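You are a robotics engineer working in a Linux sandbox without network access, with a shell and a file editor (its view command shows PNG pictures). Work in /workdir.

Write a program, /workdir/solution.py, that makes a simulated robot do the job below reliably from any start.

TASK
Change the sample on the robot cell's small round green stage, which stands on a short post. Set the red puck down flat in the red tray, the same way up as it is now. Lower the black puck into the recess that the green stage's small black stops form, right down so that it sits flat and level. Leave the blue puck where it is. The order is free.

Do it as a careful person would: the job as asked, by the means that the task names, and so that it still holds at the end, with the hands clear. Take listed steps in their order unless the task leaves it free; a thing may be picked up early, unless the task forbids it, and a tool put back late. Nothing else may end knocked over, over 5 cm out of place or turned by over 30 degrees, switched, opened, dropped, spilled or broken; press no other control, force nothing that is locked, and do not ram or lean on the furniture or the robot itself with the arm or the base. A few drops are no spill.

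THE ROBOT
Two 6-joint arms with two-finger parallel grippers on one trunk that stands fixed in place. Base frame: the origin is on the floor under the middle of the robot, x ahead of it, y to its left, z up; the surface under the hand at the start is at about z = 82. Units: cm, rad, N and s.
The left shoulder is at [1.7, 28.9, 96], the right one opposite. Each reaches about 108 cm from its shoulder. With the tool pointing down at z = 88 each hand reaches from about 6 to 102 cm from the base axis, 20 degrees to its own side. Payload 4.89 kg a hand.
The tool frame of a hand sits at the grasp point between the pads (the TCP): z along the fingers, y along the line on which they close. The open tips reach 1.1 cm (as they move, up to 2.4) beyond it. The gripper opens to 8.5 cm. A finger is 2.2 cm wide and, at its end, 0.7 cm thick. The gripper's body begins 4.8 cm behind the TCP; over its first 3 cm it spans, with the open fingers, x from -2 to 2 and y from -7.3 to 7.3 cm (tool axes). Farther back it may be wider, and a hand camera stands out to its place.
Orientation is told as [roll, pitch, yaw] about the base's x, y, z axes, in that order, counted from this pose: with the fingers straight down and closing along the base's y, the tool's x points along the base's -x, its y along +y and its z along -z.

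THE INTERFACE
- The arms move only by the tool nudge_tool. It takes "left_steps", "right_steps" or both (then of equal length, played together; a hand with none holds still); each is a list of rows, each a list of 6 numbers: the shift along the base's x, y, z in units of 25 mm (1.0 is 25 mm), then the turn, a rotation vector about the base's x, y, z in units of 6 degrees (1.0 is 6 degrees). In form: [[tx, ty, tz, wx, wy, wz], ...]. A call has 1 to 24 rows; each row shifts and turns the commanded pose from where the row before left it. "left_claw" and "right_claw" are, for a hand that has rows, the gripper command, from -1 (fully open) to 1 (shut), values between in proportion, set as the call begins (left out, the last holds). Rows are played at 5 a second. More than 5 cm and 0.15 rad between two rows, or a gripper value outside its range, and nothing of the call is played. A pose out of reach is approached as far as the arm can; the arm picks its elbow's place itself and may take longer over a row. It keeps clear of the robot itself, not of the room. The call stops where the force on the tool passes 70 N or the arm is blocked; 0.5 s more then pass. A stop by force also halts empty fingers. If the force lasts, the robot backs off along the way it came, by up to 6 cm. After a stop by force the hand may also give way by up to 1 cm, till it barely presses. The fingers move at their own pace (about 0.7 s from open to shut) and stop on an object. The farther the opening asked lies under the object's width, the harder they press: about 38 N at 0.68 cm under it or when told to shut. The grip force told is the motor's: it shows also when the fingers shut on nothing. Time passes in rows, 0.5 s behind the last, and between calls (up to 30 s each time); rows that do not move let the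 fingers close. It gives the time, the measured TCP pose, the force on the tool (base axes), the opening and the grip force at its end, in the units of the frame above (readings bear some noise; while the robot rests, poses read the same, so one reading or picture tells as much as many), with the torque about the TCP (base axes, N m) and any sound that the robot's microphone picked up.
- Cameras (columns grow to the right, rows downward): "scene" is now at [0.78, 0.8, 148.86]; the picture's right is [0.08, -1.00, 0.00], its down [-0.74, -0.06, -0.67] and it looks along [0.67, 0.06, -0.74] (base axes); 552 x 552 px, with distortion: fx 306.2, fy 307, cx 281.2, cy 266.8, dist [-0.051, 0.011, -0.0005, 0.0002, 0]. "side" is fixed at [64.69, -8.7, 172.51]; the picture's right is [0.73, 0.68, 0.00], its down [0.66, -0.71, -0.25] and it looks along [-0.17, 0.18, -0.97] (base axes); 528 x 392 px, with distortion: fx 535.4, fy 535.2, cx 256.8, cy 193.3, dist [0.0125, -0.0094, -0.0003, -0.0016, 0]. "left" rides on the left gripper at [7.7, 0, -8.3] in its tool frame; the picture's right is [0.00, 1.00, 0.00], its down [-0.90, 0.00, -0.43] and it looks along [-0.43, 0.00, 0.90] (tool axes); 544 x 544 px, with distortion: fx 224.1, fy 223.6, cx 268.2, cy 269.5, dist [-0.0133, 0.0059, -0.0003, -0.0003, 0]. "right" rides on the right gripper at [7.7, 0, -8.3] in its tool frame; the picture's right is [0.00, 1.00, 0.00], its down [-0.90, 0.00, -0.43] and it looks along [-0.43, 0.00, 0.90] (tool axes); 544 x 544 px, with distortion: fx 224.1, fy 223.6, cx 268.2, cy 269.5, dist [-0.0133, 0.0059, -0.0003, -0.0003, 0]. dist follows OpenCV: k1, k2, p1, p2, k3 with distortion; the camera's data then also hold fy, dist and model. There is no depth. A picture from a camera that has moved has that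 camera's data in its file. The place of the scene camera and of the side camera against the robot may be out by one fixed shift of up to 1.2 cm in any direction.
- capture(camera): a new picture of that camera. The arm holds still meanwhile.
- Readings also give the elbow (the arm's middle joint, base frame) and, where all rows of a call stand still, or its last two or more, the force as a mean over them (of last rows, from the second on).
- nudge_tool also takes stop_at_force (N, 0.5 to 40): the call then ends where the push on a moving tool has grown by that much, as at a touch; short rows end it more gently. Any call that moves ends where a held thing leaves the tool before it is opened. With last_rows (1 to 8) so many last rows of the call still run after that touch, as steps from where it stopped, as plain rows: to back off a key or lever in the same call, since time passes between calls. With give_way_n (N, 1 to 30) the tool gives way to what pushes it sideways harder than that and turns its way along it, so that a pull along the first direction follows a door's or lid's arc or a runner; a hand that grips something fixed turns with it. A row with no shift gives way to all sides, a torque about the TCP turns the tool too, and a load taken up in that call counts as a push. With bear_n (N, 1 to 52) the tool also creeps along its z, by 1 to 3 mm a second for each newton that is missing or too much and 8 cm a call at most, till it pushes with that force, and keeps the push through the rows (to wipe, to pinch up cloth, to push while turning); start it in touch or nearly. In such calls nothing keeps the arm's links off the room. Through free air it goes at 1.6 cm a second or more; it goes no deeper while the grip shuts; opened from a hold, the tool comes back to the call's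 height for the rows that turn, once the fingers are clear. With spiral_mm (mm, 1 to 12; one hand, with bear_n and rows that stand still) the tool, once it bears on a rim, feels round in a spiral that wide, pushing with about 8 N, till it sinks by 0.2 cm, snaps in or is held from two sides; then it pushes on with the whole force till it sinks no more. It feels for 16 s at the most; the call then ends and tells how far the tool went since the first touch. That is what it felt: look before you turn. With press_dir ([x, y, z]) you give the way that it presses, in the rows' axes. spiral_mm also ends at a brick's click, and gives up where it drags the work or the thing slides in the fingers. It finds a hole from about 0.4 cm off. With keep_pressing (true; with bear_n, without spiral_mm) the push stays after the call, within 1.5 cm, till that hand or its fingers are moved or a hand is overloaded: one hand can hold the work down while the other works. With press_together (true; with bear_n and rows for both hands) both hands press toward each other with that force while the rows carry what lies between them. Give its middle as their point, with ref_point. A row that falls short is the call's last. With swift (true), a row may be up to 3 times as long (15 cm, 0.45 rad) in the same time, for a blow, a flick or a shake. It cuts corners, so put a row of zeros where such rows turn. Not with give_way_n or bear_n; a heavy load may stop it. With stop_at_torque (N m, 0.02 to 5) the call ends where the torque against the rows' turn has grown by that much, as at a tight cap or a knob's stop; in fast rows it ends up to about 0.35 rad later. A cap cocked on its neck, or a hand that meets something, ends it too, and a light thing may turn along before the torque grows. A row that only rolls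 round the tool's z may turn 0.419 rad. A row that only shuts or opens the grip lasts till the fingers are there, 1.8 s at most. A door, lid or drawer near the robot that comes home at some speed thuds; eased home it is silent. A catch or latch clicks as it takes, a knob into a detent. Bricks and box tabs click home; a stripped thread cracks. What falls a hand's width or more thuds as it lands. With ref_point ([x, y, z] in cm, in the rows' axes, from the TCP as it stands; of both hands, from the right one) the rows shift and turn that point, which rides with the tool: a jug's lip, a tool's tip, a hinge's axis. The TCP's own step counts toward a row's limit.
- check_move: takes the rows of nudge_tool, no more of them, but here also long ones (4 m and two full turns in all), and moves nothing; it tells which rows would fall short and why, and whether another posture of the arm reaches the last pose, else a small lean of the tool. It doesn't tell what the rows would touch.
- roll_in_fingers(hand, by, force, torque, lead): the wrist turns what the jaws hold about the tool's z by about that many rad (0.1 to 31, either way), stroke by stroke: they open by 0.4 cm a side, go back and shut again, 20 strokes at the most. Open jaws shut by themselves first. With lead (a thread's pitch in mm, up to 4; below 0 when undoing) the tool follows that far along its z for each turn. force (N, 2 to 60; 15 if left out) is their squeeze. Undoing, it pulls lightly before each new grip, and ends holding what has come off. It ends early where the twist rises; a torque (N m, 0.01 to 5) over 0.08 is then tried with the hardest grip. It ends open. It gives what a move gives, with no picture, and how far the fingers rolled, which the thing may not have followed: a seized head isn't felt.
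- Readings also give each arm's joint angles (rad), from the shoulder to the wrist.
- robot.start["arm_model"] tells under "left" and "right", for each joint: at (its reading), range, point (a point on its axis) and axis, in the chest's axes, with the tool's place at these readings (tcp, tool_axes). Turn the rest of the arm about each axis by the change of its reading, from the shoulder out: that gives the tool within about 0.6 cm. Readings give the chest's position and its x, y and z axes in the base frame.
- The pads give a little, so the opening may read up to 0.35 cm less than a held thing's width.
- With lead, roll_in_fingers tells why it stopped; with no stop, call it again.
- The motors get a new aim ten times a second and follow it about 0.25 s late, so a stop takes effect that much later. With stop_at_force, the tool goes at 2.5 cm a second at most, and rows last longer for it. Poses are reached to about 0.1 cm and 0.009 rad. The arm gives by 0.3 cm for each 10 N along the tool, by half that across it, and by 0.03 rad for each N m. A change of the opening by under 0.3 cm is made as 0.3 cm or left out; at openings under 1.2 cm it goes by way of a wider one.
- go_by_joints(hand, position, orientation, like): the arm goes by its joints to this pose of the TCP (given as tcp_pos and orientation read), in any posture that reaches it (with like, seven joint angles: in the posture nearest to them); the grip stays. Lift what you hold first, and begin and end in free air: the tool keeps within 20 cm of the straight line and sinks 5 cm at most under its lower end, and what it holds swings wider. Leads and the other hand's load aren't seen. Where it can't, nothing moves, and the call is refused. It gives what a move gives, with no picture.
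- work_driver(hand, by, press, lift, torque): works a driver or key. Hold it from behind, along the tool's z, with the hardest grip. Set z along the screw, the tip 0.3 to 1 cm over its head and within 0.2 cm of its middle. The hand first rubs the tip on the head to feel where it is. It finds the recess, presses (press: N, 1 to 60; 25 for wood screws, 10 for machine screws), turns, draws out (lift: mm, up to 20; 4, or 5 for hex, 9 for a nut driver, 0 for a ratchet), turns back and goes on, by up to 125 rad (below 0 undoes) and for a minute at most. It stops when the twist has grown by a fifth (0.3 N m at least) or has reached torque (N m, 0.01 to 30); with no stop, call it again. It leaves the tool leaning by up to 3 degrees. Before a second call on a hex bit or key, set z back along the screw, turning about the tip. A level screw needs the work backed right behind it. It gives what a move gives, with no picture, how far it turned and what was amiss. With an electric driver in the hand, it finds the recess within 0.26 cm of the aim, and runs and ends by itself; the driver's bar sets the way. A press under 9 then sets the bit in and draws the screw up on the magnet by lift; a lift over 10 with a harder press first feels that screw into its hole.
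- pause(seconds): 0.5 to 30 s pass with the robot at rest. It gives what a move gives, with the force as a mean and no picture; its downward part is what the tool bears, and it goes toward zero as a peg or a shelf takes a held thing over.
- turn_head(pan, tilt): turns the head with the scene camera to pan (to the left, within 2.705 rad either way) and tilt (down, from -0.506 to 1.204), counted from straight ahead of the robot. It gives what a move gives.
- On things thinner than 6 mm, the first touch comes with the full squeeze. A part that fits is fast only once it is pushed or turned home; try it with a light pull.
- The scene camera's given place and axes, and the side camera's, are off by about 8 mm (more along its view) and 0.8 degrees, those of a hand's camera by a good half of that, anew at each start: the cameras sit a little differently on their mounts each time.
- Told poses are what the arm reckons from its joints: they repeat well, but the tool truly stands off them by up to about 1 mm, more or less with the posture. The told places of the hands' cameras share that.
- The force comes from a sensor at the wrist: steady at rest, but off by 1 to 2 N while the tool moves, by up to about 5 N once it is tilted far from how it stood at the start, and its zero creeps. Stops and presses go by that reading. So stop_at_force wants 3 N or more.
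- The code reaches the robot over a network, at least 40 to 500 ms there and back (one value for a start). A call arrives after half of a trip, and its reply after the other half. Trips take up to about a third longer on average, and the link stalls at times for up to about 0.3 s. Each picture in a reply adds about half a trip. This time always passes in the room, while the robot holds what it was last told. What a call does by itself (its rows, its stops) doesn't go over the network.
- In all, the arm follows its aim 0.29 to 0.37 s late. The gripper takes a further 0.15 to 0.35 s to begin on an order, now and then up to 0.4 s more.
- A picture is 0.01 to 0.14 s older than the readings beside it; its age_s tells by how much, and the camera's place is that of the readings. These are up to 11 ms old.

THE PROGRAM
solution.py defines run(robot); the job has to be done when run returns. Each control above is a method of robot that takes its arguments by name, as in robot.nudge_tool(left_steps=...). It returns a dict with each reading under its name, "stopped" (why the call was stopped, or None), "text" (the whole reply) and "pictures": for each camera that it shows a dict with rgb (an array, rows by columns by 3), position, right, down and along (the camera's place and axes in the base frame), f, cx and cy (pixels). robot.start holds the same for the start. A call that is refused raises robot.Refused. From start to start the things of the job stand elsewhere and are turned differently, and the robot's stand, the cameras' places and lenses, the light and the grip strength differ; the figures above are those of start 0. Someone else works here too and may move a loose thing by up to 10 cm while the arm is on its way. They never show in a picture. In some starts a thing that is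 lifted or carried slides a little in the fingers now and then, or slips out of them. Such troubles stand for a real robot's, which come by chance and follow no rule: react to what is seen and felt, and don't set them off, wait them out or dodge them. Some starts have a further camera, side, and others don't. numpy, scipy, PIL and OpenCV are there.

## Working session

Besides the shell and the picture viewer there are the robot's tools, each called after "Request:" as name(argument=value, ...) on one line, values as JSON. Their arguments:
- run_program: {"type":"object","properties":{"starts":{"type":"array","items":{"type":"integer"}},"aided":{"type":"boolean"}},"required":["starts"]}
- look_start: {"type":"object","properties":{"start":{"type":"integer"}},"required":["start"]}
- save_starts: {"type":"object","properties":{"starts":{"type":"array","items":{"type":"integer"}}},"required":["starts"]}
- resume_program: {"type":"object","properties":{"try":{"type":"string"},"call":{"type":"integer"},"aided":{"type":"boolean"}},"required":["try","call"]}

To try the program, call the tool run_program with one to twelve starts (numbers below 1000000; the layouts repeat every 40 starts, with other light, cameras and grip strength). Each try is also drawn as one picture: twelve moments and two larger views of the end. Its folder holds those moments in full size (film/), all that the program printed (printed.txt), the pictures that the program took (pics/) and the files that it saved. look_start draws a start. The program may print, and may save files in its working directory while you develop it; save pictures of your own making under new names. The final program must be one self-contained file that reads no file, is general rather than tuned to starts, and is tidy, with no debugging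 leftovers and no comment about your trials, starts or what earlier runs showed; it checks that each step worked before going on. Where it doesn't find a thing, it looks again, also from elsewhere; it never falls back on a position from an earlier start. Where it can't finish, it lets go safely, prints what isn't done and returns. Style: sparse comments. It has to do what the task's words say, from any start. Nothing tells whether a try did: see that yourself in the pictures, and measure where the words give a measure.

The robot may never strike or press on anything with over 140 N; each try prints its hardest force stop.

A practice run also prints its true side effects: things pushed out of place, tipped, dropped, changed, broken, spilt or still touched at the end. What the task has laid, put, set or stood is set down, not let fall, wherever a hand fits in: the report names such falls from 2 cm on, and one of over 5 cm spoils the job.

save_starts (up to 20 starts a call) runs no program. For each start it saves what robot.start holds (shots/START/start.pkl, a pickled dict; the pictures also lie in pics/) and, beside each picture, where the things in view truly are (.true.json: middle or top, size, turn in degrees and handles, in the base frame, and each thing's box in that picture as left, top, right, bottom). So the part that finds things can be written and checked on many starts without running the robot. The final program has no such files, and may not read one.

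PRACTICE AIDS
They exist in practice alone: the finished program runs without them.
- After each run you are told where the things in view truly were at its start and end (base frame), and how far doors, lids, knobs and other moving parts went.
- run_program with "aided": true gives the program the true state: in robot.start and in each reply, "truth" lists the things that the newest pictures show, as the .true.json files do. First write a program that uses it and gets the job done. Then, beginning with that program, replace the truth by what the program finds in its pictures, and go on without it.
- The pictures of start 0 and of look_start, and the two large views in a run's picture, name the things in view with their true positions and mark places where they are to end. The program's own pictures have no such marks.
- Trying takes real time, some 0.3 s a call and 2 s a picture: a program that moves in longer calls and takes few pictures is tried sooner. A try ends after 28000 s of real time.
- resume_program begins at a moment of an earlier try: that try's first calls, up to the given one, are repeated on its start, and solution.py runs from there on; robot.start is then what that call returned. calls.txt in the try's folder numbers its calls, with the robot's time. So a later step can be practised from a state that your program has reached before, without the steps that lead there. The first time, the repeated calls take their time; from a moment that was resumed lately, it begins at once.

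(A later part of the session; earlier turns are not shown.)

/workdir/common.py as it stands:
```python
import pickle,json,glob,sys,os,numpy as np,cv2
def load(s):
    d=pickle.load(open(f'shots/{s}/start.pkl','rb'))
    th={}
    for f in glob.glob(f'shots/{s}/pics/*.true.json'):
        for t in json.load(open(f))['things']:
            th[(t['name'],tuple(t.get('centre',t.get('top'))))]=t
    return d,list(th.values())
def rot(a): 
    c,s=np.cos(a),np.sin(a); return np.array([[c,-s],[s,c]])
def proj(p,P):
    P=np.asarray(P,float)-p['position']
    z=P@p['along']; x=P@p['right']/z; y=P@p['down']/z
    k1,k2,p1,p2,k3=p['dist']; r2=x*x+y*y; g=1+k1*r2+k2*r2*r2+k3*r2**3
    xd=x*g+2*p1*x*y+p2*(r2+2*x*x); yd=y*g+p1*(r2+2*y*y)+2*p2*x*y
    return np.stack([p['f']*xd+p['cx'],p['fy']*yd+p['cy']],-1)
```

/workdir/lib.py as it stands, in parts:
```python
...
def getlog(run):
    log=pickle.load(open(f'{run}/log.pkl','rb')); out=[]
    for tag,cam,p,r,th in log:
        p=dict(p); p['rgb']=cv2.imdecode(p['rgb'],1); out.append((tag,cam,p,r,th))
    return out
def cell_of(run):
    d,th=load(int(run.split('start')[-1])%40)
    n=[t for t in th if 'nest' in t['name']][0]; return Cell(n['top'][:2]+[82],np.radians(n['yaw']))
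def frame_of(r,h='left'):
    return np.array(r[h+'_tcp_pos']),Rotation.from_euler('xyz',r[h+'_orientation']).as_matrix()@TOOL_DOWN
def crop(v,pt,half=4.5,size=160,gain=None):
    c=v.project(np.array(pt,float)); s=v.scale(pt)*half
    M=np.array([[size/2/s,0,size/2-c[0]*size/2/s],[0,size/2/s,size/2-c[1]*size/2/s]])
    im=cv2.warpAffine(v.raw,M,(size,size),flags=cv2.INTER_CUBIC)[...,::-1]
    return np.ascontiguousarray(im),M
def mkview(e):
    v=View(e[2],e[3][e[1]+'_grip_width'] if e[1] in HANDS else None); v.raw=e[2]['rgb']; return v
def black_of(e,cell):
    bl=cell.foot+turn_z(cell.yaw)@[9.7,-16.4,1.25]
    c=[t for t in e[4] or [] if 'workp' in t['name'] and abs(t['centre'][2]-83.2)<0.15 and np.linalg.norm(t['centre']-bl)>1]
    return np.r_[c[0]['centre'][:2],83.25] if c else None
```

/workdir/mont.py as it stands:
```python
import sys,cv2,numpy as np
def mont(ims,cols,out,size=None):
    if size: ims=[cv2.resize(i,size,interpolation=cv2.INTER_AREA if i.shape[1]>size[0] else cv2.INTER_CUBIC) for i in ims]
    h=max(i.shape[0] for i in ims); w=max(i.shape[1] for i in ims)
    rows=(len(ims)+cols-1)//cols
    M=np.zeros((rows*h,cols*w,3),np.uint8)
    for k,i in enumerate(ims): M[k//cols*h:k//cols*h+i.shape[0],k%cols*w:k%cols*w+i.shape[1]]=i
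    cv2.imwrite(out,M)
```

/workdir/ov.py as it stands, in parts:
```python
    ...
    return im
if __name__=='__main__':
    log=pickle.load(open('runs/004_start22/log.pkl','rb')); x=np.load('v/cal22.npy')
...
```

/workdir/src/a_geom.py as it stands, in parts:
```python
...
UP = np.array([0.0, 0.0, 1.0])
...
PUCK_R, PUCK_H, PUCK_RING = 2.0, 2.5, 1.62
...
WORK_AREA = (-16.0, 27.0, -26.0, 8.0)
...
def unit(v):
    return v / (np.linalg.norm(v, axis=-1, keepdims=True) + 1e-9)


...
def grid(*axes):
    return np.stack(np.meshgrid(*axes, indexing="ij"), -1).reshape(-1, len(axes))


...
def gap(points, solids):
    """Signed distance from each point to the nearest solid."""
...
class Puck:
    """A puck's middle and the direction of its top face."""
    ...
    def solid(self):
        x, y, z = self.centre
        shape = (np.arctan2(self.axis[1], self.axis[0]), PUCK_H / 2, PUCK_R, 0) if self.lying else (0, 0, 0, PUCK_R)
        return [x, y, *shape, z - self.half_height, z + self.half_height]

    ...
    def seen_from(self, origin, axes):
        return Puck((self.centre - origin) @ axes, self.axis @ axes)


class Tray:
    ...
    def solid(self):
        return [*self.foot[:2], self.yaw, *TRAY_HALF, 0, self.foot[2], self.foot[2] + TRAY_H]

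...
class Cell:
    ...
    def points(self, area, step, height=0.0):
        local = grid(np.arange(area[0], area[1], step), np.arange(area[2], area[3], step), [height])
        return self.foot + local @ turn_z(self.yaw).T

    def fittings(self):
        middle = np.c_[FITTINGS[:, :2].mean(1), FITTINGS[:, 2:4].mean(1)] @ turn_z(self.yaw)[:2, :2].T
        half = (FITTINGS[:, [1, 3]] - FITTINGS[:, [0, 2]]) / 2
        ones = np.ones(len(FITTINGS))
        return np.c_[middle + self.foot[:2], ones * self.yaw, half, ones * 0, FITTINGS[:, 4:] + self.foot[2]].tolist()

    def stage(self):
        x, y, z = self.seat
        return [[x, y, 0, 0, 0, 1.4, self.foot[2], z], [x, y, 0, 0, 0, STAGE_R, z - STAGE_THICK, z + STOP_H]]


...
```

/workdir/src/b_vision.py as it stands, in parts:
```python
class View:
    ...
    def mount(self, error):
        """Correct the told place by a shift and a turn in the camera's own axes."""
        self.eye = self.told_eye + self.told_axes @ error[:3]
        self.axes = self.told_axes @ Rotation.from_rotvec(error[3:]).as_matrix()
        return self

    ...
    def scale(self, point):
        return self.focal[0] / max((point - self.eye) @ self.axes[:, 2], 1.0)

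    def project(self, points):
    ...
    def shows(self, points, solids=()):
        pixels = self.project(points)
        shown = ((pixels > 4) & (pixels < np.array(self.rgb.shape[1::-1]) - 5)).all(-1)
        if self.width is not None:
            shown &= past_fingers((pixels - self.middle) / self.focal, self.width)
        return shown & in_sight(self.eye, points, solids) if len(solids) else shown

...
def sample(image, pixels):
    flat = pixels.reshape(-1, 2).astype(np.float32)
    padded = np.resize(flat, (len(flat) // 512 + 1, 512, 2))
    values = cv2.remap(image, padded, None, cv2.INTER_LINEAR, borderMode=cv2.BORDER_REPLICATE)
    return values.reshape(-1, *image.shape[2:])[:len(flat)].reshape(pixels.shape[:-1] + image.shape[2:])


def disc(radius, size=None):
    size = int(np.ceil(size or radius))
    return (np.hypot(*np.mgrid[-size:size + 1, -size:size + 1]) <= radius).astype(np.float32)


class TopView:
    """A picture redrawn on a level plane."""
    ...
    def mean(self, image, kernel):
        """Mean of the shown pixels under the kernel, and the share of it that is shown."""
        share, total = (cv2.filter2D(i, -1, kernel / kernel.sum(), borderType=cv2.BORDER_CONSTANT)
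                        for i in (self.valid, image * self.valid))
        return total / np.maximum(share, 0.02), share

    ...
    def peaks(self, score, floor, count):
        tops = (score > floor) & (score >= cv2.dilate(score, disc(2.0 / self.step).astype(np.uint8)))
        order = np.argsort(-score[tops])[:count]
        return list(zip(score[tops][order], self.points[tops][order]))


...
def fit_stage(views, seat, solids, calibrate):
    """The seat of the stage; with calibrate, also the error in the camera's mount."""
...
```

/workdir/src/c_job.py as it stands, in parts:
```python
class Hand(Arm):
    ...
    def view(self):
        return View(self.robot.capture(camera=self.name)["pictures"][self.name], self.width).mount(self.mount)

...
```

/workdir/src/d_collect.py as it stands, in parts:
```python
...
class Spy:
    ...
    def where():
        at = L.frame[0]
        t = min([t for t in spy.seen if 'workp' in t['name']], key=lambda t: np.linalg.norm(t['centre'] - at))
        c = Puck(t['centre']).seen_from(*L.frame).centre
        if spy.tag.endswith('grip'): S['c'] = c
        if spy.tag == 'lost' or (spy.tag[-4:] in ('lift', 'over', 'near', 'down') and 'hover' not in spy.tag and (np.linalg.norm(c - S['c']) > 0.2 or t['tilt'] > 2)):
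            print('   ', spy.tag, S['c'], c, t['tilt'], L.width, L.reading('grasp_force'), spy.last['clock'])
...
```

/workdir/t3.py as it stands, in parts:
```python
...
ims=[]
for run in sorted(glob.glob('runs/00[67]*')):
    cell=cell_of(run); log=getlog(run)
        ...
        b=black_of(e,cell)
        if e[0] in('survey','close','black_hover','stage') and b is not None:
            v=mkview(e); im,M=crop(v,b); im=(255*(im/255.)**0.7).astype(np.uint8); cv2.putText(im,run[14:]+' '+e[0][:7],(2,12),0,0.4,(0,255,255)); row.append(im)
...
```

View /workdir/v/black.png

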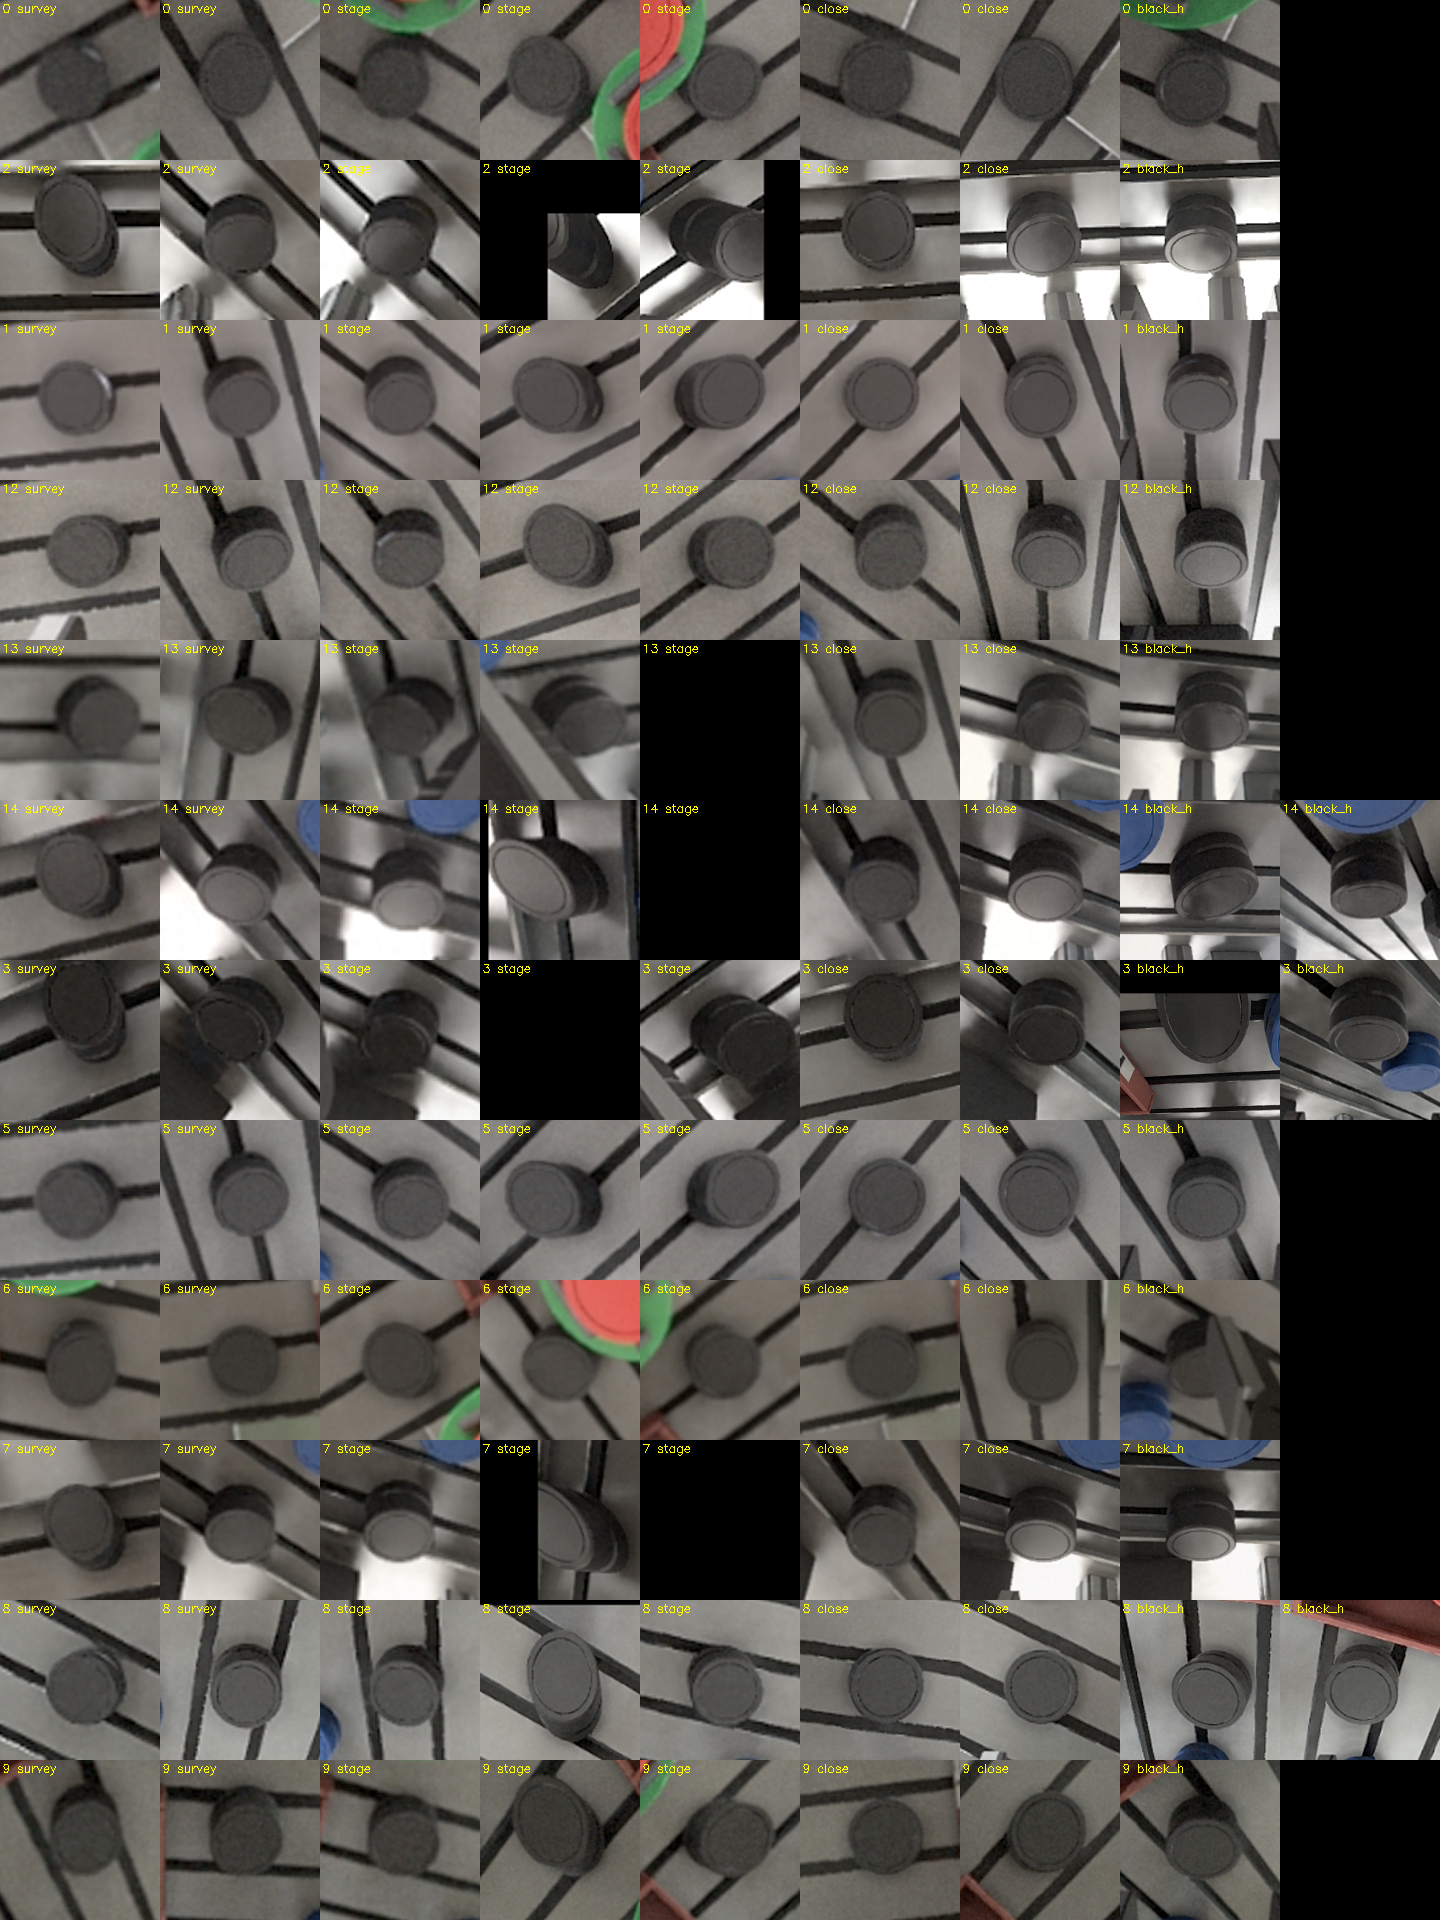

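```bash
cd /workdir && cat > exp1.py <<'E'
from lib import *
def slopes_of(view,blur):
    key=('s',blur)
    if key not in view.images:
        shade=cv2.GaussianBlur(np.log(cv2.GaussianBlur(view.rgb,(0,0),0.6).mean(2)+0.1),(0,0),blur)
        view.images[key]=np.dstack([cv2.Sobel(shade,cv2.CV_32F,*d,scale=1/8) for d in ((1,0),(0,1))])
    return view.images[key]
def marks(eye,centres,axes):
    way=eye-centres; along=(way*axes).sum(-1,keepdims=True); radial=way-along*axes
    face=axes*np.sign(along); near=unit(radial); side=np.cross(face,near)
    limit=np.arccos(np.minimum(PUCK_R/np.linalg.norm(radial,axis=-1,keepdims=True),1))
    slant=np.linalg.norm(radial,axis=-1,keepdims=True)/np.linalg.norm(way,axis=-1,keepdims=True)
    full=np.linspace(-np.pi,np.pi,32,endpoint=False)+0*limit
    ang=np.c_[full,limit*np.linspace(-0.9,0.9,14),limit*np.repeat([-1,1],3)]
    h=np.r_[np.ones(32),-np.ones(14),[-.6,0,.6]*2]*(PUCK_H/2-DH)
    out=np.cos(ang)[...,None]*near[:,None]+np.sin(ang)[...,None]*side[:,None]
    pts=centres[:,None]+face[:,None]*h[:,None]+out*(PUCK_R-DR)
    tan=np.cross(face[:,None],out); tan[:,46:]=face[:,None]
    inner=np.c_[abs(full)<limit,np.zeros((len(centres),20),bool)]
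    w=np.c_[np.where(inner[:,:32],WI*slant,1),np.tile(limit/1.5,14),np.tile(2*slant*(limit>0),6)]
    return pts,tan,w,inner
DH=DR=0.04; WI=0.6; C=0.025; REV=0.7; K=1.5
def merit(view,centres,axes,blur=0.8,solids=()):
    res=[]
    for c,a in zip(np.array_split(centres,len(centres)//4000+1),np.array_split(axes,len(centres)//4000+1)):
        pts,tan,w,inner=marks(view.eye,c,a)
        px=view.project(pts); t=unit(view.project(pts+0.05*tan)-px); n=t[...,::-1]*[1,-1]
        n*=np.sign(((px-view.project(c)[:,None])*n).sum(-1))[...,None]
        g=sample(slopes_of(view,blur),px); across=(g*n).sum(-1); alongs=abs((g*t).sum(-1))
        s=np.maximum(abs(across)-K*alongs,0); s=s/(s+C/blur**.5)*np.where((across<0)&~inner,REV,1)
        sh=view.shows(pts,solids)*w
        res.append((s*sh).sum(1)/np.maximum(sh.sum(1),0.75*w.sum(1)))
    return np.concatenate(res)
def climb(view,c,solids=()):
    for step,blur in ((0.15,1.6),(0.07,0.8),(0.03,0.8)):
        t=c+grid(*[np.arange(-2,3)*step]*2,[0]); m=merit(view,t,np.tile(UP,(25,1)),blur); c=t[m.argmax()]
    return c,merit(view,c[None],UP[None],0.8,solids)[0]
def cands(view,cell,solids,area=WORK_AREA):
    top=TopView(view,cell,area,0.3,1.25,solids)
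    ok=(top.valid>0)&(gap(top.points,solids)>1.5)
    col=sample(view.rgb,top.pixels); ok&=np.ptp(col,axis=-1)/(col.max(-1)+.15)<0.3
    sc=np.zeros(ok.shape,np.float32)
    if ok.any(): sc[ok]=merit(view,top.points[ok],np.tile(UP,(ok.sum(),1)),1.6)
    return [climb(view,p,solids) for _,p in top.peaks(sc,0.1,6)]
def dataset(pat='runs/00[67]*'):
    for run in sorted(glob.glob(pat)):
        cell=cell_of(run); log=getlog(run)
        if len(log)<5: continue
        V=[mkview(e) for e in log]
        red=Puck(cell.seat+UP*1.25)
        seat,err,sup=fit_stage([v for v,e in zip(V,log) if e[0] in('stage','red_hover')],cell.seat+[.3,.2,0],[red.solid()],0.1)
        for v in V: v.mount(err)
        yield run,cell,log,V,seat,err,sup
if __name__=='__main__':
  for run,cell,log,V,seat,err,sup in dataset():
    out=f'{run[5:]:12s} seat {seat-cell.seat} {sup:.2f} |'
    so=cell.fittings()+cell.stage()+[Puck(cell.seat+UP*1.25).solid()]
    t=time.time()
    for e,v in zip(log,V):
        b=black_of(e,cell)
        if e[0] in('survey','close','black_hover') and b is not None:
            cs=cands(v,cell,so); tr=[(m,np.linalg.norm(c-b)) for c,m in cs if np.linalg.norm(c-b)<0.7]; fa=[m for c,m in cs if np.linalg.norm(c-b)>2]
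            out+=f' {e[0][0]} '+(f'{max(tr)[0]:.2f}@{max(tr)[1]*10:.1f}' if tr else '--------')+f'/{max(fa,default=0):.2f}'
    print(out,round(time.time()-t,1))
E
python exp1.py
```

```text
006_start0   seat [-0.02 -0.04  0.05] 0.95 | s 0.48@5.5/0.53 s 0.59@0.8/0.47 c 0.59@1.2/0.44 c 0.63@0.2/0.40 b 0.61@1.8/0.37 1.1
006_start2   seat [ 0.04 -0.07  0.03] 0.99 | s 0.66@1.4/0.52 s 0.63@1.5/0.46 c 0.63@0.4/0.45 c 0.62@0.3/0.36 b 0.66@0.7/0.34 0.9
007_start1   seat [0.02 0.04 0.08] 0.99 | s 0.66@1.1/0.51 s 0.74@2.2/0.46 c 0.74@0.8/0.42 c 0.71@0.6/0.39 b 0.76@0.7/0.46 1.1
007_start12  seat [ 0.01 -0.06  0.04] 0.97 | s 0.73@0.6/0.48 s 0.73@0.6/0.44 c 0.74@1.9/0.42 c 0.75@1.2/0.38 b 0.67@1.2/0.39 0.9
007_start13  seat [0.03 0.07 0.03] 0.97 | s 0.64@1.2/0.50 s 0.68@1.1/0.45 c 0.73@1.1/0.40 c 0.63@1.1/0.34 b 0.69@2.2/0.37 0.9
007_start14  seat [-0.02 -0.04  0.07] 0.98 | s 0.59@1.5/0.50 s 0.60@1.0/0.42 c 0.63@0.2/0.42 c 0.66@1.5/0.36 b 0.67@0.9/0.37 b 0.76@0.4/0.36 0.9
007_start3   seat [0.01 0.   0.09] 0.98 | s 0.63@2.3/0.47 s 0.54@1.4/0.42 c 0.64@0.5/0.44 c 0.66@1.4/0.38 b 0.58@1.8/0.33 b 0.58@1.9/0.39 0.9
007_start5   seat [0.03 0.04 0.1 ] 0.96 | s 0.74@2.2/0.52 s 0.75@0.6/0.44 c 0.70@0.8/0.41 c 0.73@0.3/0.36 b 0.77@1.4/0.40 0.9
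007_start6   seat [ 0.01 -0.05  0.08] 0.93 | s 0.69@1.5/0.45 s 0.70@1.0/0.47 c 0.66@1.2/0.45 c 0.71@0.7/0.41 b 0.44@3.1/0.42 0.9
007_start7   seat [ 0.02 -0.   -0.  ] 0.97 | s 0.61@2.0/0.49 s 0.65@3.5/0.43 c 0.66@1.2/0.39 c 0.65@1.1/0.34 b 0.66@1.2/0.35 0.8
007_start8   seat [-0.    0.03  0.07] 1.00 | s 0.66@1.1/0.46 s 0.68@1.7/0.45 c 0.64@0.9/0.42 c 0.72@0.8/0.39 b 0.76@5.9/0.44 b 0.66@0.8/0.43 1.1
007_start9   seat [-0.02  0.    0.08] 0.95 | s 0.62@2.5/0.53 s 0.61@0.4/0.42 c 0.65@0.6/0.46 c 0.66@1.4/0.41 b 0.63@0.6/0.44 0.9
```

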